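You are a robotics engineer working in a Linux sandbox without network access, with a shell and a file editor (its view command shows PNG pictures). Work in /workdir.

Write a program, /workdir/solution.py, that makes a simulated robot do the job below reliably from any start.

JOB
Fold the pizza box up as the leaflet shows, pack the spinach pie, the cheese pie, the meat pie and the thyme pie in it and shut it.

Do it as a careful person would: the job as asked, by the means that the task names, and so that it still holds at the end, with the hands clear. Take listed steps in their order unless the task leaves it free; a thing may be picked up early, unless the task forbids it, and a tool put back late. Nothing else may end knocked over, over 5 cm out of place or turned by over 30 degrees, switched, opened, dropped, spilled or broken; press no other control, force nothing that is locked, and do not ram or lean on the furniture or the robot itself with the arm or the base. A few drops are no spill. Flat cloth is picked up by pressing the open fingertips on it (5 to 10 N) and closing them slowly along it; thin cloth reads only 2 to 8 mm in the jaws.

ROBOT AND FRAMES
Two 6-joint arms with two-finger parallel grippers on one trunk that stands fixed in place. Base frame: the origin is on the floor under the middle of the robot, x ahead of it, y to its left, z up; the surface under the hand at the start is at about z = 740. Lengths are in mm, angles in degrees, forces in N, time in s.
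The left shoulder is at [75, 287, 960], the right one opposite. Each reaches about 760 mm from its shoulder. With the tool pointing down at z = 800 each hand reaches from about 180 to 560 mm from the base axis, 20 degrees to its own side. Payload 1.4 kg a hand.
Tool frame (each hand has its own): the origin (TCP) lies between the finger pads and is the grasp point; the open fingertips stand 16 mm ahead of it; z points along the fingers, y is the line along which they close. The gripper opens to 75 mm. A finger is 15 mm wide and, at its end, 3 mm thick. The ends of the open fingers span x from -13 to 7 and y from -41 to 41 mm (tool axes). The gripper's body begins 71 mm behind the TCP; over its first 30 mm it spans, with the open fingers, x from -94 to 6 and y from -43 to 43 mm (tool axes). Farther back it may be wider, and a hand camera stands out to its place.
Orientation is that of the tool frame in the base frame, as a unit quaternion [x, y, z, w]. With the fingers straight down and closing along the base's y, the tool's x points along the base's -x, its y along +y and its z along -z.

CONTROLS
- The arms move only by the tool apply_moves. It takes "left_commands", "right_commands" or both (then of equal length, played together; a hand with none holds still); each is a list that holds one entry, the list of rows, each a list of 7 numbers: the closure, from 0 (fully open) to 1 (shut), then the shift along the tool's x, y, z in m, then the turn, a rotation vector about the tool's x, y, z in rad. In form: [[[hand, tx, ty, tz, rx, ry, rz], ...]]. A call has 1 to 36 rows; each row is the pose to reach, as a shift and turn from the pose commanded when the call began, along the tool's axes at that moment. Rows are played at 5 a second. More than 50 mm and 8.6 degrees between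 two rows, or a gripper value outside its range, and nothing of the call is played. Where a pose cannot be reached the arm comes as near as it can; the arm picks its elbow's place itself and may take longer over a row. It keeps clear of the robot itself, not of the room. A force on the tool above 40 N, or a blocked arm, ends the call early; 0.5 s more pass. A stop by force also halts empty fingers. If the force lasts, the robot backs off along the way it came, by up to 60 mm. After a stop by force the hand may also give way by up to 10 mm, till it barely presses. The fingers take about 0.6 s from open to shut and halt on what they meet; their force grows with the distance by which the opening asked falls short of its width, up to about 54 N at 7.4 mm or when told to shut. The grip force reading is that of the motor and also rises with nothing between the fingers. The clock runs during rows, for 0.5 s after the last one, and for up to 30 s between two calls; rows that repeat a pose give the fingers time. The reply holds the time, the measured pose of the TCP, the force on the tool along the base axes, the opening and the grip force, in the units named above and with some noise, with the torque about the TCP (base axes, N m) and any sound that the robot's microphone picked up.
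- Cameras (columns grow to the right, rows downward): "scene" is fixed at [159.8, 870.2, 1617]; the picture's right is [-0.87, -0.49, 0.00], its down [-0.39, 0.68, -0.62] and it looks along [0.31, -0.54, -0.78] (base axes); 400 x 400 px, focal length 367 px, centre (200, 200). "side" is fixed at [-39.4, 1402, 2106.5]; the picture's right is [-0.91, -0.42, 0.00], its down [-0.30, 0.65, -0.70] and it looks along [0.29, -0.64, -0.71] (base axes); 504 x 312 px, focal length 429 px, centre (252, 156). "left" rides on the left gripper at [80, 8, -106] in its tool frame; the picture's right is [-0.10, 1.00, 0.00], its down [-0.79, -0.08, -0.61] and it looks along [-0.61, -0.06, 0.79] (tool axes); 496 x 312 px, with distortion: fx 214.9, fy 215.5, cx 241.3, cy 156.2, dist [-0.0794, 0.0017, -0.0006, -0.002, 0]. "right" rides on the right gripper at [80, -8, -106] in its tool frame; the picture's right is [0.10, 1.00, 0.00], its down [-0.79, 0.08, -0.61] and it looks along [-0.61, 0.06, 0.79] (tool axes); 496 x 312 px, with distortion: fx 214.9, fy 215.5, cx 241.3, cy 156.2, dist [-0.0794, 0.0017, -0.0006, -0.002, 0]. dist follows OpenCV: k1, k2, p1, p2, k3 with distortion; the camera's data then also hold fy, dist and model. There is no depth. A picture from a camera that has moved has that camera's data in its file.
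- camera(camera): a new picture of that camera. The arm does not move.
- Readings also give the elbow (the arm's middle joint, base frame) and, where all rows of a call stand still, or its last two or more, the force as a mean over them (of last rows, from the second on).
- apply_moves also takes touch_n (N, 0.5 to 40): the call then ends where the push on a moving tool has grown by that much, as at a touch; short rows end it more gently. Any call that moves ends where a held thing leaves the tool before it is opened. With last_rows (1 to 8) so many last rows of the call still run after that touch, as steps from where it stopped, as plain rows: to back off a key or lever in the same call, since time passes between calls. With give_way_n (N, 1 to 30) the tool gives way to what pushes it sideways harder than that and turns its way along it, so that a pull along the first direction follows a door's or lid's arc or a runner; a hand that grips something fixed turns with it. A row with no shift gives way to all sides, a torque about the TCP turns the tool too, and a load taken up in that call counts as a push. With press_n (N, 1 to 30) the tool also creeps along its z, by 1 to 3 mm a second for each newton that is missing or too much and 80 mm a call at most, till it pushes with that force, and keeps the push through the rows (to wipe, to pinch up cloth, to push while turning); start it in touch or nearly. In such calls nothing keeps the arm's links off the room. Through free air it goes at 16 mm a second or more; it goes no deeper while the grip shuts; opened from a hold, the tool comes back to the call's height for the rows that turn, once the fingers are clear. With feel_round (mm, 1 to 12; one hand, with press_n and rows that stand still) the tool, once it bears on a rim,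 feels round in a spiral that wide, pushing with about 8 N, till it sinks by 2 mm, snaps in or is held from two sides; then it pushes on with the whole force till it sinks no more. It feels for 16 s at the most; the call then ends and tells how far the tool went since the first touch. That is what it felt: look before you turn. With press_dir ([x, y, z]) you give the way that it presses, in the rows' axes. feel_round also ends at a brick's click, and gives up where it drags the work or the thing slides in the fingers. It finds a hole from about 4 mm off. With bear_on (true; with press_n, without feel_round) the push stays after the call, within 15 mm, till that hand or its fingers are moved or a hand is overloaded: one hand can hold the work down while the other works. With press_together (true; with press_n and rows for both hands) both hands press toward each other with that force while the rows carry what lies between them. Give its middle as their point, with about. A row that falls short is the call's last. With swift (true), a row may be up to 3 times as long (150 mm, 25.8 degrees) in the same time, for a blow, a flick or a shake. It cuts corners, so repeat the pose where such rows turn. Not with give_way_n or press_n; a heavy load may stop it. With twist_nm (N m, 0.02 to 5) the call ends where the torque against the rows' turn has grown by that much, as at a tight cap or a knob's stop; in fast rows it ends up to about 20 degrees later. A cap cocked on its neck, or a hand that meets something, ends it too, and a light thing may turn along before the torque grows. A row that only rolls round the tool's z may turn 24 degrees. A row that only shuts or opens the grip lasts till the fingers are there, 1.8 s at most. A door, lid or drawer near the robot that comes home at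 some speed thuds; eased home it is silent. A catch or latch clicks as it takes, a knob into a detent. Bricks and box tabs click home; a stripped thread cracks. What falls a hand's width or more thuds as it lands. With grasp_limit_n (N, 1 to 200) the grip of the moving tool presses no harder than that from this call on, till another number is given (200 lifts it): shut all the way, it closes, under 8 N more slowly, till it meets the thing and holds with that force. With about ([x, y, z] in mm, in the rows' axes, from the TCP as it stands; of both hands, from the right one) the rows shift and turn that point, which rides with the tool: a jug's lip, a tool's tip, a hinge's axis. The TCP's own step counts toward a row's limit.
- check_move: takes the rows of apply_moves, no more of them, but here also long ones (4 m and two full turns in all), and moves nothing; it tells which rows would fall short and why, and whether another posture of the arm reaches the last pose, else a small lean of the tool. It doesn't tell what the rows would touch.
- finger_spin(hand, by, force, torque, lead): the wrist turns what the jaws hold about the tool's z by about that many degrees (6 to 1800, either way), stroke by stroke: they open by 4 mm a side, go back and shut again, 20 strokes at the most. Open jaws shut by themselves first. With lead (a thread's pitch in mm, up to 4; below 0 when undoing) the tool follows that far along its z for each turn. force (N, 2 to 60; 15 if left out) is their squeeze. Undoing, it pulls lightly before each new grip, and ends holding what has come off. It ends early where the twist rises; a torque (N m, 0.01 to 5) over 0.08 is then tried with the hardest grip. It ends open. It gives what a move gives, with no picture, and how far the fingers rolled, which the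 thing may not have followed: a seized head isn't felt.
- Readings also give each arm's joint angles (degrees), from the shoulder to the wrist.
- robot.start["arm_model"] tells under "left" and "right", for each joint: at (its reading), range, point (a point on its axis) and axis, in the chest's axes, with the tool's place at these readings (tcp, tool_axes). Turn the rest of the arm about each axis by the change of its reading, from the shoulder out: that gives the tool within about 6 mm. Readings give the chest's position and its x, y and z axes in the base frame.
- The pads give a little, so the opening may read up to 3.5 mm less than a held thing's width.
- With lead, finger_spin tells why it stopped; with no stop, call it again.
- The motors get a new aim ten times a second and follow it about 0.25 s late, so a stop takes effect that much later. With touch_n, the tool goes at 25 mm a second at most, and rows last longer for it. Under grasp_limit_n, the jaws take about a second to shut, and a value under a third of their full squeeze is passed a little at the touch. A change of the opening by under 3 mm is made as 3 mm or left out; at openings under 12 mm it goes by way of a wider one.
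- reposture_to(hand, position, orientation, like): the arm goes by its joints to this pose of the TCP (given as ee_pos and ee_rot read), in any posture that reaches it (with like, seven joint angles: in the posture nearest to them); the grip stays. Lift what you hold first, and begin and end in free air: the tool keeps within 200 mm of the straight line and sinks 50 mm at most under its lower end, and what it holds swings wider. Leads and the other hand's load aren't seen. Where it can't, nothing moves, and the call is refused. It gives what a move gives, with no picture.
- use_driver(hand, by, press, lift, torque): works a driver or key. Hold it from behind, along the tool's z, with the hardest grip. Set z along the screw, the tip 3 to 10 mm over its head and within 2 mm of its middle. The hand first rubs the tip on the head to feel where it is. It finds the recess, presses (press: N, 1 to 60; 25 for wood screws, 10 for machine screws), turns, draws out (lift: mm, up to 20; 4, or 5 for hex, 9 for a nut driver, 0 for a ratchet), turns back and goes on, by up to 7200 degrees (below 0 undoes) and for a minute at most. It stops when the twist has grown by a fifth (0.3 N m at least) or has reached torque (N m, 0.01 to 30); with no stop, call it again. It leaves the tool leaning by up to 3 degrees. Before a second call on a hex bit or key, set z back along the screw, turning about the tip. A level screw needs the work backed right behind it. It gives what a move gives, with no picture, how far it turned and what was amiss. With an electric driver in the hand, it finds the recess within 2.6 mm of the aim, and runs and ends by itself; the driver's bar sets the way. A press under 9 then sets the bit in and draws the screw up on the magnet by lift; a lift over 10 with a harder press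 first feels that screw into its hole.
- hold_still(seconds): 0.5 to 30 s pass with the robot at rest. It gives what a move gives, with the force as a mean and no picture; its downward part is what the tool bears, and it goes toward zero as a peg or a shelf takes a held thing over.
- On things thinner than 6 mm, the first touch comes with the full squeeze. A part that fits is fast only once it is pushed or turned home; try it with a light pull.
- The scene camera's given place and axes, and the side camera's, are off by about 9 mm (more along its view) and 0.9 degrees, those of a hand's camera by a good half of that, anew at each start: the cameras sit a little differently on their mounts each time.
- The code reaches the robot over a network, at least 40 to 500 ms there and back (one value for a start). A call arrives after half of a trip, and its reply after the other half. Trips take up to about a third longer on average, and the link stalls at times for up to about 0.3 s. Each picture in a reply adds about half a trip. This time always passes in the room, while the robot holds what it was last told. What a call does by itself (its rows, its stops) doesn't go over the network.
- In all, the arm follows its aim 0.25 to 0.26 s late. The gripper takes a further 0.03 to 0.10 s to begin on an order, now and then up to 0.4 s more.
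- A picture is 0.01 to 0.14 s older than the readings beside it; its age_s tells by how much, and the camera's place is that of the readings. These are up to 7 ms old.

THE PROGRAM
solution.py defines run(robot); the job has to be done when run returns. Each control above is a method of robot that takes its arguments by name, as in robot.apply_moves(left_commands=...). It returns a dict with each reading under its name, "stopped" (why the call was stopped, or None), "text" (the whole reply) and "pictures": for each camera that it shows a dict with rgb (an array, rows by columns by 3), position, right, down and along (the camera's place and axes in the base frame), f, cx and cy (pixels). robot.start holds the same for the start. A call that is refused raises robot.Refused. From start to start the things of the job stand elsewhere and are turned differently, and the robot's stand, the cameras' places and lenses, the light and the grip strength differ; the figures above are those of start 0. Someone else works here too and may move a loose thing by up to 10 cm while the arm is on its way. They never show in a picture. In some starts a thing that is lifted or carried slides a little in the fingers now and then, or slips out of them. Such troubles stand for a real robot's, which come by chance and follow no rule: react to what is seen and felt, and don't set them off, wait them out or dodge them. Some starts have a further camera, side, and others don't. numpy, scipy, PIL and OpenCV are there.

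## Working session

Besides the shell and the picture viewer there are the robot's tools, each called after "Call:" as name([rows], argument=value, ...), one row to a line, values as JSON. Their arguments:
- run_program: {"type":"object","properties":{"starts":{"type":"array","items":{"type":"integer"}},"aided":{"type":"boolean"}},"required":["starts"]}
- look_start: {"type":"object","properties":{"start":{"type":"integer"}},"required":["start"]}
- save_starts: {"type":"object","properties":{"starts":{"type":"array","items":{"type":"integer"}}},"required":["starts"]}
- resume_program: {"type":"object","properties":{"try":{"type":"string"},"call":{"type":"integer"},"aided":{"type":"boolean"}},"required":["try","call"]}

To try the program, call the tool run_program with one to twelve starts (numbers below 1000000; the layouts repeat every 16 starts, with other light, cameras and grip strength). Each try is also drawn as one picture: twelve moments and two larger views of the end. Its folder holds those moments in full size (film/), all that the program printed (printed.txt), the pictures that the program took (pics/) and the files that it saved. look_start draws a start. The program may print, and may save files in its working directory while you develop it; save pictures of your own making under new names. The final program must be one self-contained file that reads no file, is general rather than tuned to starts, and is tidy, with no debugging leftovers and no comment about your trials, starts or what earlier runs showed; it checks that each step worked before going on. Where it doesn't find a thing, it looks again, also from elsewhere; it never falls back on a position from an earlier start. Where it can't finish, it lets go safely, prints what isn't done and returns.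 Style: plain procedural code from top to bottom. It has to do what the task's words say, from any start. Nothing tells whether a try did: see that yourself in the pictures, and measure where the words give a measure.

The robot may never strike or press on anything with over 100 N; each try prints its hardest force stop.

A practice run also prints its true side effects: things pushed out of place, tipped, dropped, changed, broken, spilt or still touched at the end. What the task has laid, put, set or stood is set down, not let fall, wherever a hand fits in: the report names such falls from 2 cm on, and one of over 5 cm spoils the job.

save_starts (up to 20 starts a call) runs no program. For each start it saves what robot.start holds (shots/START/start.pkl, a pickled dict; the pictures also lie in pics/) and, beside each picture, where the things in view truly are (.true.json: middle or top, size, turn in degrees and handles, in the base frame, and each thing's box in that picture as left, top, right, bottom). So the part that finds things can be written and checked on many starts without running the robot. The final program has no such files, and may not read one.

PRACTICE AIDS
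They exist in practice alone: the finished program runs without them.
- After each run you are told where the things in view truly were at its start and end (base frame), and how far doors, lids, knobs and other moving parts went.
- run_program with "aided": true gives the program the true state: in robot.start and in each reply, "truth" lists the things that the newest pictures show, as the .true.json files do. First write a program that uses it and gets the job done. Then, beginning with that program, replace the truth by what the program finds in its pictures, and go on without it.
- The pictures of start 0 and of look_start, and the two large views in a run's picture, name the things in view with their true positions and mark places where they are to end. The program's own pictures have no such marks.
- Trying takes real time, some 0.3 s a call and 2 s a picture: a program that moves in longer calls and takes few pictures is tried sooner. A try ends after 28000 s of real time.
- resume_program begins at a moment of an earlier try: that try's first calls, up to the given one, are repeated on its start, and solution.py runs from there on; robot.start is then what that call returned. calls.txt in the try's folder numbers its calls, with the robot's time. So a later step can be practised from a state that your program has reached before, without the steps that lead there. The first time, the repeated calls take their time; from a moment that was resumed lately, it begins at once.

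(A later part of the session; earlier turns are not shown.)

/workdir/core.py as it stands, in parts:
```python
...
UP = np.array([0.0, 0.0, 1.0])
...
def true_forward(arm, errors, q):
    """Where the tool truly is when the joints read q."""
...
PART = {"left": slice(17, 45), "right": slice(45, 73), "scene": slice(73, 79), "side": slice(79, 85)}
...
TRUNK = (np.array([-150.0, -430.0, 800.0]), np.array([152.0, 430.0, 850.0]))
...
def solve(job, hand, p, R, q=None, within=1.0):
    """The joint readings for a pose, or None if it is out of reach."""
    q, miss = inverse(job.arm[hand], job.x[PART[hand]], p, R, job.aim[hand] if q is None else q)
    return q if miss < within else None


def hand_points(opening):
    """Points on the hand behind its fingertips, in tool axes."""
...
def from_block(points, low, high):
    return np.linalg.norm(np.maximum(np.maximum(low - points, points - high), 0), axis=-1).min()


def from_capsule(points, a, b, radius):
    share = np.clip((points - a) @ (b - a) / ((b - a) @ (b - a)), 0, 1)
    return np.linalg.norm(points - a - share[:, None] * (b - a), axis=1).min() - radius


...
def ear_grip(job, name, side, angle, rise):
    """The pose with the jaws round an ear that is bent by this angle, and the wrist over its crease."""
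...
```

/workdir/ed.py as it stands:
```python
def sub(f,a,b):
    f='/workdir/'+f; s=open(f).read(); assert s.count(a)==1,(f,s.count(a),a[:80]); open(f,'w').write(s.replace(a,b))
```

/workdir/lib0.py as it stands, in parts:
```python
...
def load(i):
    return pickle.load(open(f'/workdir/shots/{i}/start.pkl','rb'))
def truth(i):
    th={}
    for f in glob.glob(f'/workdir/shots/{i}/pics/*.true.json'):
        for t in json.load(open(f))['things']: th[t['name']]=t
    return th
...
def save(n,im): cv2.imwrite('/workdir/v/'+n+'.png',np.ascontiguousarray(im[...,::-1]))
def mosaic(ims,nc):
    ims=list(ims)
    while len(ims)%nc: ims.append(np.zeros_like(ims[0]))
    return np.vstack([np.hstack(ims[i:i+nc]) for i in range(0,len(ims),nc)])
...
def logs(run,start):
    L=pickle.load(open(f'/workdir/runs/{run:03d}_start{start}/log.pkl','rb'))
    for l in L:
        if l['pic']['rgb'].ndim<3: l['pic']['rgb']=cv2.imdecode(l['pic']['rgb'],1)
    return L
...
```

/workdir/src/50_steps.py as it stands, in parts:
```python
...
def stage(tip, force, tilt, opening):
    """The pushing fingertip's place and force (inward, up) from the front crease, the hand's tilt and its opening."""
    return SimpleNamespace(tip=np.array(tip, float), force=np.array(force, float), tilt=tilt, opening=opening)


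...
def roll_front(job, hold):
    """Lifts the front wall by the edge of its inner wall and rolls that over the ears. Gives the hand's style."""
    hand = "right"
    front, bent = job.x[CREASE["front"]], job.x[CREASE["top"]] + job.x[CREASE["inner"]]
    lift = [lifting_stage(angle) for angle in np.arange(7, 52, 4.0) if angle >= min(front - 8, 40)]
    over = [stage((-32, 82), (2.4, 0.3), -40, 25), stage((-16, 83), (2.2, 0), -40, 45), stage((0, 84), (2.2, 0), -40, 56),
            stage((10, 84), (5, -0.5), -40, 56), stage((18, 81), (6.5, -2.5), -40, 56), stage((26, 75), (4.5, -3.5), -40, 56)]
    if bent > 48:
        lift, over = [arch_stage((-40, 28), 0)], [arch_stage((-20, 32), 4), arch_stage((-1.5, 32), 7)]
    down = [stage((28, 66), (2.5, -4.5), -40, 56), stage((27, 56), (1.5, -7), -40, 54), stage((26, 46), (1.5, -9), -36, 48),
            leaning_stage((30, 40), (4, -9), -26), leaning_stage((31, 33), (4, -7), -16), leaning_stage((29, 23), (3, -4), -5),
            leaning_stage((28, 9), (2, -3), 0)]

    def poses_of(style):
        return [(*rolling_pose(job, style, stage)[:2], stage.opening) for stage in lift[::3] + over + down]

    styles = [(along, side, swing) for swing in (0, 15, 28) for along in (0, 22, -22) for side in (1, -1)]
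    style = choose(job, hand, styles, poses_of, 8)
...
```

```bash
cd /workdir; python3 - <<'EOF'
from ed import sub
sub('src/50_steps.py','stage((28, 66), (2.5, -4.5), -40, 56), stage((27, 56), (1.5, -7), -40, 54), stage((26, 46), (1.5, -9), -36, 48)','stage((27, 66), (2.5, -4.5), -40, 56), stage((25, 56), (1.5, -7), -40, 54), stage((24, 46), (1.5, -9), -36, 48)')
EOF
echo == 47; cat runs/058_start47/log.txt | cut -c1-170 | head -24; echo == 40; grep -A40 "kept .* 6 " runs/058_start40/log.txt | cut -c1-150 | head -34
```

```text
== 47
== kept 25 0 t=30
   fit ('right',) 0.81/0 0.82/-245 0.82/-252 0.82/-246
   fit ('right',) 0.81/0 0.82/-58 0.83/-63 0.83/-62
   touch -1.9
   touch -13.0
table edge 270.3102023837902
   touch 2.7
   touch 0.4
   touch 0.4
   touch 0.8
tray [474. -98. 166.] felt -326.61775308982754 goal [ 474. -248.  166.]
   slide (90, -1, 0, 0) [ 474. -248.  166.] [444. -90.  76.] 0.50
   slide (90, -1, 0, 0) [ 474. -248.  166.] [444. -90.  75.] 0.51
   slide (90, -1, 0, 0) [ 474. -248.  166.] [444. -90.  76.] 0.51
   slide (90, -1, 0, 0) [ 474. -248.  166.] [446. -90.  75.] 0.50
Could not make room: the tray does not slide to its place.
FAILED the tray does not slide to its place ['make_room', 'clear_tray', 'slide_tray']
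== kept 160 failed
#166 backed off est [447.5 296.1   9.7]  sh 0.98
      T:  |
   fit ('right',) 0.82/0 0.82/-248 0.82/-259 0.82/-247
   fit ('right',) 0.80/0 0.81/-96 0.81/-104 0.81/-104
   touch 5.6
   touch -9.3
== 40
== kept 883 6 t=1119
spinach take 10 28 [-2.  0.  8.] 0.77 put 51 28 [30. 34.]
   touch -1.2
   gripped 48.9 4.4
   lifted 48.9 4.4
   held 48.9 4.5 -> 48.9
   packed [31.6 30.8] []
cheese take 0 16 [-2.  0.  0.] 0.86 put 51 16 [-42.  34.]
   touch -2.5
   #972 row 11 (right hand): the held thing left the tool
   gripped 43.2 0.1
   lifted 43.2 0.9
   held 43.2 1.1 -> 43.2
   packed [-40.7  36.9] []
meat take 32 16 [-4.  2.  8.] 0.92 put 51 16 [ 30. -38.]
   touch -2.9
   gripped 44.1 3.8
   lifted 44.1 3.8
   held 44.1 4.0 -> 44.1
   packed [ 29.8 -40. ] []
thyme take 0 10 [ 0. -2.  0.] 0.82 put 51 10 [-42. -38.]
   touch -2.8
   gripped 46.5 2.2
   lifted 46.5 1.8
   held 46.5 1.8 -> 46.5
   packed [-44.2 -39.8] []
#1089 pack the pies est [380.6 123.1   6.5] fs=90 ns=93 ffe=87 nfe=87 fbe=86 nbe=88 front=90 top=84 inner=95 back=28 lid=-1 fw=89 nw=93 flap=93 sh 0.9
      T:  |
== kept 1089 7 t=1356
guard (0, 1, 62, 10)
#1112 lid 73.5 (28, 20) tip [  0.9 -50.4 101.9] lag [2 1 3] F [0 1 1] op 0.0 T: 
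== kept 1112 rests
#1120 poked tip [  0.4 -85.5  74.1] lag [ 1 -2 -1] F [-1 -2  0] op 0.0 T: 
#1126 lid in tip [  0.6 -51.5  84.8] lag [2 4 4] F [2 1 0] op 0.0 T: 
```

```bash
cd /workdir; for s in 33 43 46 32; do echo == $s; grep -A60 "kept .* 7 " runs/058_start$s/log.txt | grep -v "T:  |" | cut -c1-165 | head -26; done
```

```text
== 33
== kept 1147 7 t=1388
guard (0, 1, 62, 10)
#1172 lid 73.5 (28, 20) tip [  0.2 -51.3 100.9] lag [ 2 -3  6] F [0 0 2] op 0.0 T: 
== kept 1172 rests
#1180 poked tip [ -0.4 -87.6  74. ] lag [ 0 -4  0] F [-1 -2  1] op 0.0 T: 
#1186 lid in tip [ -0.2 -51.7  84.6] lag [2 0 8] F [0 0 0] op 0.0 T: 
#1190 lid 90 tip [  0.  -54.9  57.5] lag [ 5 -3  8] F [0 1 0] op 0.0 T: 
#1204 shut the lid est [383.5 115.1   5.8] fs=92 ns=90 ffe=88 nfe=87 fbe=84 nbe=87 front=90 top=84 inner=95 back=87 lid=89 fw=94 nw=86 flap=92 sh 1.00
== kept 1204 8 t=1463
   fit ('scene',) 0.64/0 0.62/-797 0.64/-204 0.64/-587
   slide (180, -1, 0, 0) [474. -91.  92.] [ 494. -211.   92.] 0.66
   touch -2.2
#1257 put the tray back est [380.9 130.2   6. ] fs=92 ns=90 ffe=88 nfe=87 fbe=85 nbe=87 front=90 top=84 inner=95 back=86 lid=89 fw=94 nw=86 flap=92 sh 0.64
== kept 1257 9 t=1526
The box is folded, packed and shut.
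== 43
== kept 1295 7 t=1516
guard (0, 1, 62, 10)
#1318 lid 73.5 (28, 20) tip [  0.6 -51.3 103.2] lag [ 2 -2  4] F [0 1 0] op 0.0 T: 
== kept 1318 rests
#1326 poked tip [  0.3 -87.   73.6] lag [ 0 -4 -1] F [ 1 -1  0] op 0.0 T: 
#1332 lid in tip [  0.3 -52.2  85.9] lag [1 1 5] F [0 1 1] op 0.0 T: 
#1336 lid 90 tip [ -1.4 -54.6  56.2] lag [ 3 -3  7] F [1 1 2] op 0.0 T: 
Could not shut the lid: the lid is not shut.
FAILED the lid is not shut ['shut_box']
== kept 1350 failed
#1356 backed off est [381.  121.8   6.9] fs=91 ns=92 ffe=87 nfe=85 fbe=86 nbe=89 front=90 top=84 inner=95 back=87 lid=85 fw=88 nw=91 flap=93 sh 1.00
guard (0, 1, 62, 10)
#1375 lid 73.5 (28, 20) tip [  0.6 -49.6 102. ] lag [ 1  1 -1] F [1 1 0] op 0.0 T: 
== kept 1375 rests
#1385 poked tip [  0.6 -86.   75.5] lag [ 0 -8 -1] F [-1  0  0] op 0.0 T: 
#1391 lid in tip [  1.9 -53.7  87.6] lag [2 1 3] F [1 0 1] op 0.0 T: 
#1395 lid 90 tip [ -0.5 -53.6  53.6] lag [ 5 -2  4] F [ 1 -1  1] op 0.0 T: 
#1409 shut the lid est [380.5 123.    6.9] fs=90 ns=92 ffe=87 nfe=85 fbe=86 nbe=89 front=90 top=84 inner=95 back=88 lid=88 fw=88 nw=91 flap=93 sh 1.00
== kept 1409 8 t=1662
   slide (180, -1, 0, 0) [ 496. -168.   80.] [ 502. -220.   80.] 0.66
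   touch -3.7
#1458 put the tray back est [380.5 123.    6.9] fs=90 ns=92 ffe=87 nfe=85 fbe=86 nbe=89 front=90 top=84 inner=95 back=88 lid=88 fw=88 nw=91 flap=93 sh 1.00
== kept 1458 9 t=1707
The box is folded, packed and shut.
== 46
== kept 1150 7 t=1698
guard (0, 1, 62, 10)
#1175 lid 73.5 (28, 20) tip [  0.5 -51.5 102.2] lag [ 0 -2  3] F [0 0 1] op 0.0 T: 
== kept 1175 rests
#1181 poked tip [  0.5 -86.5  75.2] lag [ 1 -3  4] F [ 0 -2  0] op 0.0 T: 
#1187 lid in tip [  0.2 -52.7  86.6] lag [0 1 5] F [0 1 1] op 0.0 T: 
#1191 lid 90 tip [ -1.3 -55.3  54. ] lag [ 4 -3  5] F [0 0 0] op 0.0 T: 
   fit ('scene',) 0.85/0 0.95/566 0.95/583
Could not shut the lid: the lid is not shut.
FAILED the lid is not shut ['shut_box']
== kept 1205 failed
#1211 backed off est [388.9 120.1   6.4] fs=91 ns=91 ffe=88 nfe=86 fbe=86 nbe=88 front=91 top=84 inner=95 back=83 lid=65 fw=91 nw=90 flap=93 sh 0.99
guard (0, 1, 62, 10)
#1232 lid 73.5 (28, 20) tip [  0.9 -50.8 102.9] lag [3 0 2] F [0 0 0] op 0.0 T: 
== kept 1232 rests
#1242 poked tip [ -0.5 -86.7  75.4] lag [ 1 -7  2] F [-1 -1  0] op 0.0 T: 
#1248 lid in tip [  0.8 -54.5  87.9] lag [3 0 5] F [0 0 1] op 0.0 T: 
#1252 lid 90 tip [ -1.2 -54.5  53.6] lag [ 4 -3  4] F [0 0 1] op 0.0 T: 
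Could not shut the lid: the lid is not shut.
FAILED the lid is not shut ['shut_box']
== kept 1266 failed
#1272 backed off est [389.6 118.2   6.4] fs=91 ns=91 ffe=88 nfe=86 fbe=86 nbe=88 front=91 top=84 inner=95 back=82 lid=68 fw=91 nw=90 flap=93 sh 1.00
guard (0, 1, 62, 10)
#1293 lid 73.5 (28, 20) tip [  1.3 -50.9 102.4] lag [3 0 1] F [-2  1 -1] op 0.0 T: 
== kept 1293 rests
#1303 poked tip [  0.4 -86.4  75.6] lag [ 2 -6  2] F [ 0 -1 -1] op 0.0 T: 
== 32
== kept 1125 7 t=1272
guard (0, 1, 62, 10)
#1152 lid 73.5 (28, 20) tip [  1.4 -50.8 102.2] lag [ 4 -2  4] F [0 0 0] op 0.0 T: 
== kept 1152 rests
#1160 poked tip [  1.  -87.6  76.8] lag [ 1 -4  1] F [-1 -1  0] op 0.0 T: 
#1166 lid in tip [  0.3 -52.7  86.4] lag [3 0 6] F [1 0 1] op 0.0 T: 
#1170 lid 90 tip [ -0.3 -54.2  57.5] lag [ 4 -2  8] F [1 0 1] op 0.0 T: 
#1184 shut the lid est [381.3 116.9   7.3] fs=92 ns=90 ffe=87 nfe=86 fbe=85 nbe=88 front=91 top=84 inner=95 back=87 lid=89 fw=89 nw=90 flap=92 sh 1.00
== kept 1184 8 t=1346
   slide (90, -1, 0, 0) [ 538. -140.  158.] [ 538. -238.  159.] 0.63
   touch -2.2
#1227 put the tray back est [381.3 116.9   7.3] fs=92 ns=90 ffe=87 nfe=86 fbe=85 nbe=88 front=91 top=84 inner=95 back=87 lid=89 fw=89 nw=90 flap=92 sh 1.00
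== kept 1227 9 t=1386
The box is folded, packed and shut.
```

```bash
cd /workdir; python3 - <<'EOF'
import pickle,glob
for d in sorted(glob.glob('runs/05[35]_start*')):
    L=pickle.load(open(d+'/log.pkl','rb'))
    T={}; before=None; first=None
    for e in L:
        T.update({x['name'].replace('pizza box ',''):x.get('now') for x in e['truth'] or []})
        if (T.get('lid') or 0)<20 and (T.get('back wall') or 0)<60: before=dict(T)
    f=lambda T,ks:' '.join('%.1f'%T.get(k,0) for k in ks)
    if (T.get('lid') or 0)>60: print(d[5:],'rest',f(before,('left lid wing','right lid wing','lid flap')),'back',f(before,['back wall']),'| end',f(T,('left lid wing','right lid wing','lid flap')),'sides',f(T,('left side','right side')),'back,lid',f(T,('back wall','lid')),'top,inner',f(T,('wall top','inner wall')),'ears',f(T,('left back ear','right back ear')))
EOF
grep -E "^ +#.*(nw|fw|flap) " runs/058_start32/log.txt | cut -c1-200
```

```text
053_start0 rest 89.7 94.4 89.2 back 26.9 | end 89.7 94.3 89.0 sides 89.6 89.6 back,lid 87.5 90.4 top,inner 79.7 99.4 ears 89.5 89.5
053_start13 rest 89.7 89.1 89.2 back 28.2 | end 89.7 89.1 89.1 sides 89.5 89.6 back,lid 87.4 90.2 top,inner 80.4 98.7 ears 89.4 89.4
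053_start14 rest 89.6 84.6 89.3 back 27.4 | end 89.5 88.1 89.3 sides 89.5 89.5 back,lid 87.4 89.9 top,inner 79.8 99.3 ears 89.4 89.4
053_start3 rest 90.2 86.6 87.0 back 26.6 | end 90.1 88.1 87.1 sides 89.6 89.6 back,lid 88.8 92.9 top,inner 78.7 100.3 ears 89.5 89.5
053_start6 rest 89.9 86.1 88.6 back 21.9 | end 89.8 88.1 89.2 sides 89.6 89.6 back,lid 87.4 90.1 top,inner 80.3 98.8 ears 89.4 89.4
053_start9 rest 89.7 89.2 87.9 back 27.3 | end 89.7 89.2 88.0 sides 89.6 89.6 back,lid 87.6 91.7 top,inner 80.3 98.8 ears 89.5 89.5
055_start17 rest 89.4 82.6 88.4 back 27.0 | end 89.3 88.0 88.3 sides 89.6 89.6 back,lid 87.5 91.2 top,inner 86.4 92.8 ears 89.5 85.0
055_start21 rest 89.8 86.8 87.7 back 27.4 | end 89.8 88.1 88.0 sides 89.6 89.6 back,lid 87.6 91.7 top,inner 81.9 97.3 ears 89.5 89.5
055_start23 rest 90.0 90.5 88.8 back 27.4 | end 90.0 90.5 88.7 sides 89.6 89.6 back,lid 87.5 90.7 top,inner 86.0 93.2 ears 89.5 89.5
055_start27 rest 89.8 91.0 88.5 back 26.8 | end 89.8 91.0 88.7 sides 89.8 89.6 back,lid 87.5 90.8 top,inner 90.4 88.8 ears 89.5 89.5
055_start28 rest 89.6 87.8 88.4 back 26.9 | end 89.6 88.0 88.3 sides 90.0 89.6 back,lid 87.5 91.3 top,inner 86.5 92.7 ears 89.5 89.5
055_start31 rest 89.5 88.2 87.1 back 26.5 | end 89.5 88.1 87.4 sides 89.6 89.6 back,lid 87.6 92.3 top,inner 88.6 90.6 ears 89.5 89.5
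  #616 nw pinch -40,-1 tilt 44/45 op 41.2 true nan -> est 20 true nan at [410.5 118.8  -0.3] sh 0.99
  #661 nw stand 0,-1 tilt 42/42 op 1.9 true nan  #665 nw parted 0,-1 tilt 41/42 op 13.3 true nan  #669 nw pressed 0,-1 tilt 40/42 op 13.0 true nan -> est 90 true nan at [407.3 122.3   5.7] sh 1.00
  #722 fw pinch 0,1 tilt 44/45 op 40.9 true nan -> est 19 true nan at [387.5 118.7   5.7] sh 0.97
  #758 fw pinch 0,1 tilt 44/45 op 34.7 true nan -> est 40 true nan at [386.7 118.7   5.9] sh 0.96
  #790 fw stand 0,1 tilt 48/48 op 2.5 true nan  #794 fw parted 0,1 tilt 46/48 op 13.9 true nan   #796 row 36 (left hand): the arm was blocked (hand on something outside)
  #796 fw pressed 0,1 tilt 50/48 op 13.0 true nan -> est 90 true nan at [379.8 115.6   7.6] sh 0.95
  #834 flap pinch -30,1 tilt 44/45 op 41.2 true nan -> est 21 true nan at [379.1 114.    7.5] sh 0.99
  #866 flap stand -58,1 tilt 61/62 op 1.9 true nan -> est 90 true nan at [381.  114.    7.8] sh 0.99
```

```bash
cd /workdir; diff bak/src_run53/50_steps.py src/50_steps.py | grep -E "rest=" | cut -c1-190; for s in 35 43 46; do echo == $s; sed -n '/kept .* 1 t/,/kept .* 3 t/p' runs/058_start$s/log.txt | grep -v "T:  |" | sed 's/ true nan//g' | cut -c1-175 | head -17; done
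```

```text
<     stopped = follow(job, hand, way, speed=30, spin=6, rest=15)
>         stopped = follow(job, hand, way, speed=30, spin=6, rest=25)
<     follow(job, site.hand, way, speed=14, rest=20, sliding=True)
>     follow(job, site.hand, way, speed=14, rest=55, sliding=True)
<         follow(job, hand, [(p - 3 * UP, R, 0) for p, R in way], speed=14, rest=18, grasp_limit_n=50)
>         follow(job, hand, [(p - 3 * UP, R, 0) for p, R in way], speed=14, rest=18 if further else 85, grasp_limit_n=50)
<         follow(job, "left", [(*ear_grip(job, name, side, angle, 0), 0) for angle in np.linspace(first, bend, 24)], spin=7.5, rest=22)
>         follow(job, "left", [(*ear_grip(job, name, side, angle, 0), 0) for angle in np.linspace(first, bend, 24)], spin=7.5, rest=40)
>     follow(job, "right", way, speed=14, spin=5, rest=2, sliding=True, grasp_limit_n=200)
<         follow(job, hand, way, speed=14, spin=5, rest=2, sliding=True, grasp_limit_n=200)
<     follow(job, hand, [(*grip(style, angle), 0) for angle in np.linspace(0, top(style), 19)], speed=18, spin=6, rest=20)
>     follow(job, hand, [(*grip(style, angle), 0) for angle in np.linspace(0, top(style), 19)], speed=18, spin=6, rest=45)
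<     follow(job, hand, [pressed(90, 9)], speed=5, rest=25)
>     follow(job, hand, [pressed(90, 9)], speed=5, rest=65)
== 35
== kept 141 1 t=148
  #164 ns pinch 84,1 tilt 38/40 op 49.2 -> est 22 at [454.2 159.1  -0.7] sh 0.99
  #196 ns stand 84,1 tilt 31/33 op 2.0 -> est 73 at [459.3 158.5  -0.6] sh 0.98
shift ('near side', 40, 1) [396. 230.   2.] [397.5 229.7   1.4]
  #251 fs pinch 0,1 tilt 41/45 op 0.0 -> est 6 at [398.7 229.5   0.9] sh 0.99
  #285 fs pinch 0,1 tilt 44/45 op 48.4 -> est 24 at [398.2 229.4   0.8] sh 0.99
  #319 fs stand 30,1 tilt 64/62 op 2.4 -> est 91 at [400.2 229.6   0. ] sh 0.91
#332 raise the side walls est [400.2 229.6   0. ] fs=91 ns=74 ffe=3 nfe=-2 fbe=5 nbe=1 sh 0.91
== kept 332 2 t=398
near back ear (-1, 0) 2.4 
far back ear (1, 0) 2.4 
Could not fold the ears in: the far front ear does not stay in.
FAILED the far front ear does not stay in ['fold_ears', 'fold_ear']
== kept 416 failed
#430 backed off est [398.2 229.5  -0.2] fs=85 ns=73 ffe=3 nfe=-2 fbe=87 nbe=88 sh 0.94
Could not fold the ears in: the far front ear does not stay in.
FAILED the far front ear does not stay in ['fold_ears', 'fold_ear']
== 43
== kept 153 1 t=141
  #174 ns pinch 84,1 tilt 34/35 op 49.4 -> est 17 at [488.  206.9   3.3] sh 0.98
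  #208 ns pinch 84,1 tilt 35/35 op 46.8 -> est 30 at [488.6 206.    3.3] sh 0.99
  #244 ns stand 84,1 tilt 29/30 op 2.2 -> est 71 at [491.4 205.6   3.6] sh 0.99
shift ('near side', 40, 1) [380. 230.   2.] [382.2 232.5   2.2]
  #301 fs pinch 0,1 tilt 45/45 op 48.3 -> est 17 at [380.9 232.7   2. ] sh 0.99
  #337 fs pinch 0,1 tilt 45/45 op 39.3 -> est 36 at [379.  231.8   1.9] sh 0.98
  #371 fs stand 30,1 tilt 62/62 op 2.2 -> est 89 at [375.5 229.6   1.8] sh 0.91
#384 raise the side walls est [375.5 229.6   1.8] fs=89 ns=70 ffe=3 fbe=-13 nbe=1 sh 0.91
== kept 384 2 t=415
shift ('near side', 40, 1) [398. 230.   2.] [398.3 230.3   2. ]
near back ear (-1, 0) 2.7 
far back ear (1, 0) 2.5 
Could not fold the ears in: the far front ear does not stay in.
FAILED the far front ear does not stay in ['fold_ears', 'fold_ear']
== kept 489 failed
#503 backed off est [393.4 221.2   1.6] fs=86 ns=71 ffe=3 fbe=87 nbe=88 sh 0.96
== 46
== kept 56 1 t=74
  #79 ns pinch 84,-1 tilt 34/35 op 49.4 -> est 18 at [475.5  42.9  10.3] sh 1.00
  #113 ns pinch 84,-1 tilt 35/35 op 46.7 -> est 30 at [475.9  43.   10.3] sh 1.00
  #147 ns stand 84,-1 tilt 21/22 op 2.3 -> est 66 at [480.9  41.2   9.9] sh 1.00
shift ('near side', 40, 1) [380. 230.   2.] [384.4 228.6   1.3]
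  #204 fs pinch 0,1 tilt 40/45 op 0.0 -> est 5 at [383.3 227.6   1. ] sh 1.00
  #240 fs pinch 0,1 tilt 44/45 op 48.3 -> est 22 at [381.6 227.4   0.7] sh 1.00
  #274 fs stand 30,1 tilt 62/62 op 2.3 -> est 91 at [380.5 229.   -0. ] sh 0.96
shift ('near side', 40, 1) [398. 230.   2.] [399.8 228.6   1.7]
  #323 ns stand 30,1 tilt 41/42 op 2.3  #327 ns parted 30,1 tilt 41/42 op 13.7  #331 ns pressed 30,1 tilt 42/42 op 14.1 -> est 82 at [411.7 221.1   1.8] sh 0.99
#346 raise the side walls est [411.7 221.1   1.8] fs=91 ns=82 ffe=2 nfe=-1 fbe=-19 nbe=1 sh 0.99
== kept 346 2 t=487
near back ear (-1, 0) 2.7 
far back ear (1, 15) 2.7 
Could not fold the ears in: the far front ear does not stay in.
FAILED the far front ear does not stay in ['fold_ears', 'fold_ear']
== kept 430 failed
```

```bash
cd /workdir; cat t_ov.py; python3 - <<'EOF'
from lib0 import *
L=logs(58,35)
print([(l['n'],l['cam']) for l in L if 280<l['n']<420])
ims=[cv2.resize(l['pic']['rgb'],(496,312)) for l in L if (318<l['n']<333 or 395<l['n']<417) and l['cam']=='left']
save('a',mosaic(ims[:4],2))
EOF
```

```text
"""overlay: t_ov.py run start n0 n1 [name=val ...] ; draws estimate edges after the fit on the pictures n0..n1"""
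from core import *
import lib0,sys
class Rb: pass
def load_views(run,st,n0,n1):
    r=Rb(); r.start=lib0.load(st%16); job=begin(r); out=[]
    for L in lib0.logs(run,st):
        if n0<=L['n']<=n1:
            note(job,L['read']); job.x=L['x'].copy(); job.P=L['P'].astype(float); out.append((L,make_view(job,L['cam'],L['pic'])))
    return job,out
def draw(job,view,pic,x,S=1.5):
    im=cv2.resize(pic['rgb'],None,fx=S,fy=S,interpolation=cv2.INTER_CUBIC).copy()
    k,pts,px,nm=seen_edges(job,view,panel_frames(x[BOX]))
    if len(k):
        sh,f=find_edges(view,px,nm,np.full(len(k),3.0))
        for p,ok in zip(px,f): cv2.circle(im,tuple(np.round((p+0.5)*S-0.5).astype(int).tolist()),1,(0,160,255) if ok else (255,0,0),-1)
    out=np.zeros((600,744,3),np.uint8); out[:im.shape[0],:im.shape[1]]=im[:600,:744]; return out
if __name__=='__main__':
    run,st,n0,n1=map(int,sys.argv[1:5])
    job,V=load_views(run,st,n0,n1); print([(L['n'],L['cam']) for L,v in V])
    job.x=V[0][0]['x'].copy(); job.P=V[0][0]['P'].astype(float)
    ch=[(CREASE[[n for n in NAMES if SHORT[n]==a.split('=')[0]][0]],2,float(a.split('=')[1])) for a in sys.argv[5:]]
    fit=supposing(job,[v for L,v in V],ch); job.x=fit.x; print(est(job),fit.share,fit.merit)
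    lib0.save('ov',lib0.mosaic([draw(job,v,L['pic'],fit.x) for L,v in V],2))
[(294, 'left'), (297, 'left'), (298, 'scene'), (301, 'left'), (328, 'left'), (331, 'left'), (332, 'scene'), (337, 'left'), (338, 'scene'), (341, 'right'), (342, 'right'), (345, 'right'), (346, 'right'), (349, 'right'), (350, 'right'), (353, 'right'), (354, 'right'), (357, 'right'), (366, 'left'), (383, 'left'), (384, 'scene'), (387, 'left'), (402, 'left'), (403, 'scene'), (406, 'left'), (415, 'left'), (416, 'scene')]
```

View /workdir/v/a.png

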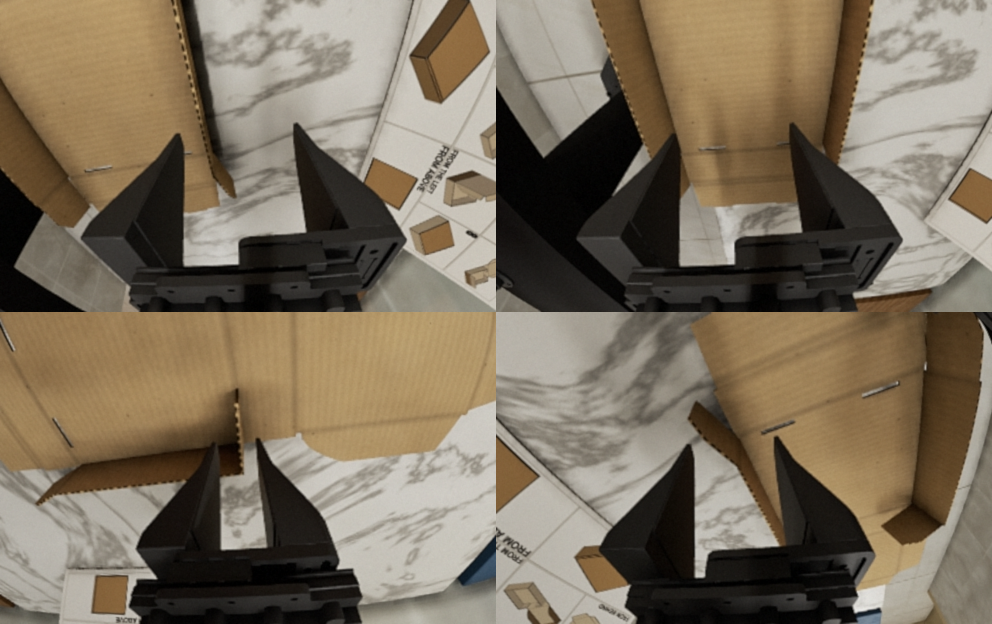

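```bash
cd /workdir; grep -h "^Could not" runs/058_start37/log.txt | head -2 | cut -c1-420; sed -n 7,24p runs/058_start37/log.txt | sed 's/ true nan//g' | cut -c1-130; cat src/10_arm.py | sed -n 1,74p | grep -A12 "def arm_capsules"; grep -n "def arm_capsules" -A8 src/30_see.py; grep -c "fall short" runs/05[3-8]*/log.txt runs/05[3-8]*/printed.txt | grep -v ":0"
```

```text
Could not raise the side walls: left hand would fall short: row 2, 3, 4, 5 (row 2: the arm would meet the robot's body; short by 5.0 mm and 1.0 degrees; no clear posture reaches the last pose from here; it does with the tool turned by [-12.0, 9.0, 1.0] degrees about the base axes).
Could not fold the ears in: left hand would fall short: row 17, 18, 19, 20, 21, 22, 23, 24 (row 17: the arm would meet the robot's body; short by 4.0 mm and 5.0 degrees; another posture of the arm reaches the last pose).
  #71 fs pinch 0,1 tilt 41/45 op 0.0 -> est 4 at [307.6 146.3   5.8] sh 0.99
  #107 fs pinch 0,1 tilt 44/45 op 47.9 -> est 20 at [308.  146.8   5.9] sh 0.98
  #137 fs stand 0,1 tilt 47/48 op 2.0  #141 fs parted 0,1 tilt 46/48 op 13.4  #145 fs pressed 0,1 tilt 47/48 op 13.8   fit ('scene
 -> est 81 at [292.9 145.9   3.3] sh 0.95
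shift ('far side', 40, 1) [382. 230.   2.] [381.1 229.    1.9]
Could not raise the side walls: left hand would fall short: row 2, 3, 4, 5 (row 2: the arm would meet the robot's body; short by 5
FAILED left hand would fall short: row 2, 3, 4, 5 (row 2: the arm would meet the robot's body; short by 5.0 mm and 1.0 degrees; no
== kept 200 failed
The left hand could not draw back: left hand would fall short: row 6, 7, 8, 9, 10, 11 (row 6: the arm would meet the robot's body;
#207 backed off est [384.  227.1   1.9] fs=83 fbe=-2 sh 1.00
      T:  |
   #230 row 13 (left hand): the force on the tool passed its limit at 40 N (the readings are from after the stop)
  #230 ns pinch 0,-1 tilt 26/45 op 49.6 -> est 5 at [394.3 231.8   3.2] sh 0.99
  #266 ns pinch 0,-1 tilt 44/45 op 48.5 -> est 26 at [396.2 232.1   3.4] sh 0.99
  #298 ns stand 30,1 tilt 47/48 op 2.0  #302 ns parted 30,1 tilt 46/48 op 13.4  #306 ns pressed 30,1 tilt 47/48 op 13.8 -> est 81 
shift ('near side', 40, 1) [380. 230.   2.] [381.6 231.2   2.2]
  #363 fs stand 84,1 tilt 63/62 op 4.1 -> est 88 at [381.9 227.3   1.7] sh 0.98
#376 raise the side walls est [381.9 227.3   1.7] fs=88 ns=86 ffe=-5 nfe=-4 fbe=2 nbe=-1 sh 0.98
87:def arm_capsules(job, hand, q):
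88-    p, R, points, _ = true_forward(job.arm[hand], job.x[PART[hand]], q)
89-    tool = np.array([[-44, 0, -200], [-44, 0, -90], [-40, 0, -60], [0, 0, 0], [-20, 0, -100], [85, 0, -105]]) @ R.T + p
90-    return [(points[0], points[1], 60), (points[1], points[2], 55), (points[2], points[3], 55),
91-            (points[3], points[4], 55), (tool[0], tool[1], 50), (tool[2], tool[3], 45), (tool[4], tool[5], 20)]
92-
93-
94-def behind_arms(job, view, points):
95-    hidden = np.zeros(len(points), bool)
runs/058_start37/log.txt:9
runs/058_start37/printed.txt:1
```

```bash
cd /workdir; cat > t_cl.py <<'EOF'
from core import *
import pickle,lib0
def parts(job,hand,q,opening):
    p, R, joints, _ = true_forward(job.arm[hand], job.x[PART[hand]], q)
    P=hand_points(opening)@R.T+p
    return np.array([from_block(P,*TRUNK),from_block(joints[3:5],*TRUNK),from_capsule(P,joints[0]-70*UP,joints[1],0),from_capsule(P,joints[1],joints[2],0),from_capsule(P,joints[2],joints[3],0)]),p,joints
job=SimpleNamespace(**pickle.load(open('runs/058_start37/state_415.pkl','rb')))
M=pickle.load(open('runs/058_start37/moves.pkl','rb'))
for m in M:
    if m['hand']=='left' and (190<m['n']<=200 or 410<m['n']<=415):
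        c,p,j=parts(job,'left',m['aim'],20); print(m['n'],c,p,m['aim'])
print('foot',j[0],j[1])
for side in (-1,1):
  for a in (60,90,100,120,146):
    q=solve(job,'left',*ear_grip(job,'near back ear',side,a,0))
    if q is not None: c,p,j=parts(job,'left',q,3); print(side,a,c,p,q,j[3],j[4])
# all poses that were accepted: least clearances
import glob
rows=[]
for f in glob.glob('runs/058_*/moves.pkl'):
    for m in pickle.load(open(f,'rb')):
        if m['hand']=='left': job.x=m['x']; rows.append(np.r_[parts(job,'left',m['aim'],20)[0],m['aim'][1:5]])
rows=np.array(rows); print(np.sort(rows,0)[[0,3,10,30,-10,-1]])
print(job.arm['left'].range.T)
EOF
python3 t_cl.py
```

```text
191 [ 57.8 160.1 117.  116.9  63.6] [258.4 226.8 763.8] [  5.5   4.1 159.5  11.9  87.7 103.7]
193 [ 56.9 155.  118.3 118.3  63.6] [258.8 226.8 752.9] [  5.5   7.8 160.1   7.6  87.7 103.6]
195 [ 64.5 161.4 121.3 121.2  61. ] [273.3 234.1 754.7] [  5.7   7.1 159.6   6.1  91.  104.8]
197 [ 64.1 161.1 120.8 120.7  61. ] [273.  234.1 755. ] [  5.7   6.9 159.7   6.1  91.  104.8]
199 [ 48.7 147.3 113.  113.   58.5] [249.5 246.5 744.7] [  5.7   8.7 161.    8.1  94.2 105. ]
412 [ 83.3 198.7 148.1 146.7  45.3] [277.1 363.3 788.4] [-13.8   1.7 150.9  20.1 111.2  83.6]
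414 [ 83.3 198.7 148.1 146.7  45.3] [277.1 363.3 788.4] [-13.8   1.7 150.9  20.1 111.2  83.6]
foot [ 78.3 290.6 917.5] [ 97.3 295.3 958.6]
-1 60 [ 40.6 209.4 108.2 133.9  56.9] [316.2 343.6 788.5] [-11.3   1.2 153.4   0.1  96.1  24.7] [ 264.7  325.2 1026.6] [328.6 335.9 973.4]
-1 90 [ 38.1 209.1 106.8 132.9  62.7] [322.2 323.1 788.5] [ -9.4   1.3 153.5  -1.4  84.9  -1.2] [ 265.1  318.9 1025.9] [330.5 327.8 974.3]
-1 100 [ 36.5 209.8 106.2 132.4  59.6] [321.8 315.9 788.4] [ -8.8   1.3 153.4  -0.5  81.1  -9.8] [ 265.8  317.  1026.3] [330.7 325.1 973.8]
-1 120 [ 39.3 212.2 120.3 143.3  53.8] [317.2 302.3 788.5] [ -7.6   1.3 152.9   3.2  74.1 -27.5] [ 268.   313.4 1027.8] [330.  319.8 971.8]
-1 146 [ 58.8 210.8 148.8 147.5  50.5] [304.9 288.4 788.5] [ -6.5   1.6 151.7  11.6  67.1 -52.4] [ 273.   310.1 1030.4] [327.4 314.5 966.8]
[[ 25.1  81.8 101.2 104.4  27.8 -25.7  50.2 -77.1  56.8]
 [ 25.2  88.7 106.7 106.7  28.5 -21.9  54.7 -74.9  57.4]
 [ 26.3  94.9 111.9 116.   35.4 -17.9  56.7 -59.7  59.9]
 [ 28.4 113.8 122.  122.4  39.5 -11.7  60.  -48.5  68.7]
 [328.7 444.3 420.5 267.1  64.2  68.5 159.3  80.6 137.3]
 [346.6 457.9 425.3 279.2  64.2  73.  161.   84.7 152.5]]
[[-148.  -88.    2.  -88.    2. -118.]
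 [ 173.  118.  175.   88.  178.  118.]]
```

```bash
cd /workdir; sed -n '/^TRAY = /,/^def find_pie/p' src/30_see.py | head -120; grep -n "^def \|^[A-Z_]* = " src/30_see.py | cut -c1-110; python3 - <<'EOF'
from lib0 import *
L=logs(58,47)
print([(l['n'],l['cam']) for l in L if 25<l['n']<130])
print({k:(v['centre'],v['yaw']) for k,v in truth(15).items() if 'tin' in k})
ims=[cv2.resize(l['pic']['rgb'],(496,312)) for l in L if 33<l['n']<130 and l['cam']=='right']
save('a',mosaic(ims[:6],3))
EOF
```

```text
TRAY = rounded(oblong(75, 85), 10)
TRAY_FLOOR, PIE_HEIGHT = 4.0, 18.0
TRIANGLE = np.array([turn(UP, a)[:2, :2] @ (35, y) for a in (0, 120, 240) for y in (-6, 6)])
# Each pie: its outline, the turn after which that repeats, its size at foot and top, the colour of its middle.
PIES = {
    "spinach": (TRIANGLE, 120, (1.0, 0.72), (0.77, 0.58, 0.3)),
    "cheese": (rounded([(0, 0)], 26), 0, (0.88, 0.98), (0.88, 0.78, 0.56)),
    "meat": (rounded(oblong(15, 15), 11), 90, (0.92, 0.98), (0.45, 0.26, 0.17)),
    "thyme": (rounded([(0, 0)], 26), 0, (0.88, 0.98), (0.32, 0.3, 0.18)),
}


def find_tray(job, view, near, reach):
    """The dark tray's likeliest x, y and heading near a point, and how well it fits there (1 at best)."""
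    plan = from_above(job, view, near - reach - 150, near + reach + 150, max(2.0, reach / 100), 9)
    dark = plan.known * np.clip((0.42 - plan.light) / 0.15, -1, 1) * (plan.rgb[..., 0] - plan.rgb[..., 2] < 0.1)

    def score_at(R):
        return standing_out(dark, drawn([TRAY @ R], plan.cell, 160), 12 / plan.cell, 12 / plan.cell)

    place, _ = best_match(plan, np.arange(0, 180, 6.0), score_at)
    return best_match(plan, place[2] + np.arange(-5, 5.1, 1.0), score_at)


def find_pie(job, view, name, near, reach, floor):
4:BOX = slice(0, 17)
5:PART = {"left": slice(17, 45), "right": slice(45, 73), "scene": slice(73, 79), "side": slice(79, 85)}
6:FIXED_SPREAD = np.array([8, 8, 8, 0.7, 0.7, 0.7])
7:PICTURE_SPREAD = np.array([0.6, 0.6, 0.6, 0.15, 0.15, 0.2])
8:TIP_CORNER = np.array([[6.5, -40.0, 15.0], [6.5, 40.0, 15.0]])
11:def project(view, points):
22:def sample(image, pixels):
28:def make_view(job, camera, picture):
43:def aim_view(job, view, x, jitter=np.zeros(6)):
57:def camera_effects(job, view, x):
69:def pixel_slopes(view, points, normals):
75:def camera_rows(view, points, slopes):
79:def box_rows(frames, panel, points, slopes):
87:def arm_capsules(job, hand, q):
94:def behind_arms(job, view, points):
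105:def seen_edges(job, view, frames):
127:def find_edges(view, pixels, normals, reach):
141:def fit_views(job, views, reaches=(24, 24, 16, 10, 6, 4, 3, 3)):
183:def card_covered(job, view, box):
195:def card_colour(warmth):
199:def measure(job, rows, misses, noise):
208:def fingertip_pixels(view):
228:def learn_mount(job, view):
243:def loosen(job, index, spread, value=None):
251:def behind_fingers(view, pixels):
264:def from_above(job, view, low, high, cell, height):
275:def drawn(outlines, cell, radius):
284:def mean_under(values, stencil):
288:def disc(radius):
292:def standing_out(values, shape, inward, outward):
298:def best_match(plan, headings, score_at):
309:def find_box(job, view):
326:def rounded(corners, radius):
331:def oblong(x, y):
335:TRAY = rounded(oblong(75, 85), 10)
337:TRIANGLE = np.array([turn(UP, a)[:2, :2] @ (35, y) for a in (0, 120, 240) for y in (-6, 6)])
339:PIES = {
347:def find_tray(job, view, near, reach):
359:def find_pie(job, view, name, near, reach, floor):
[(30, 'right'), (31, 'right'), (32, 'scene'), (33, 'side'), (36, 'right'), (37, 'right'), (38, 'scene'), (39, 'side'), (40, 'scene'), (43, 'right'), (46, 'right'), (127, 'right')]
{}
```

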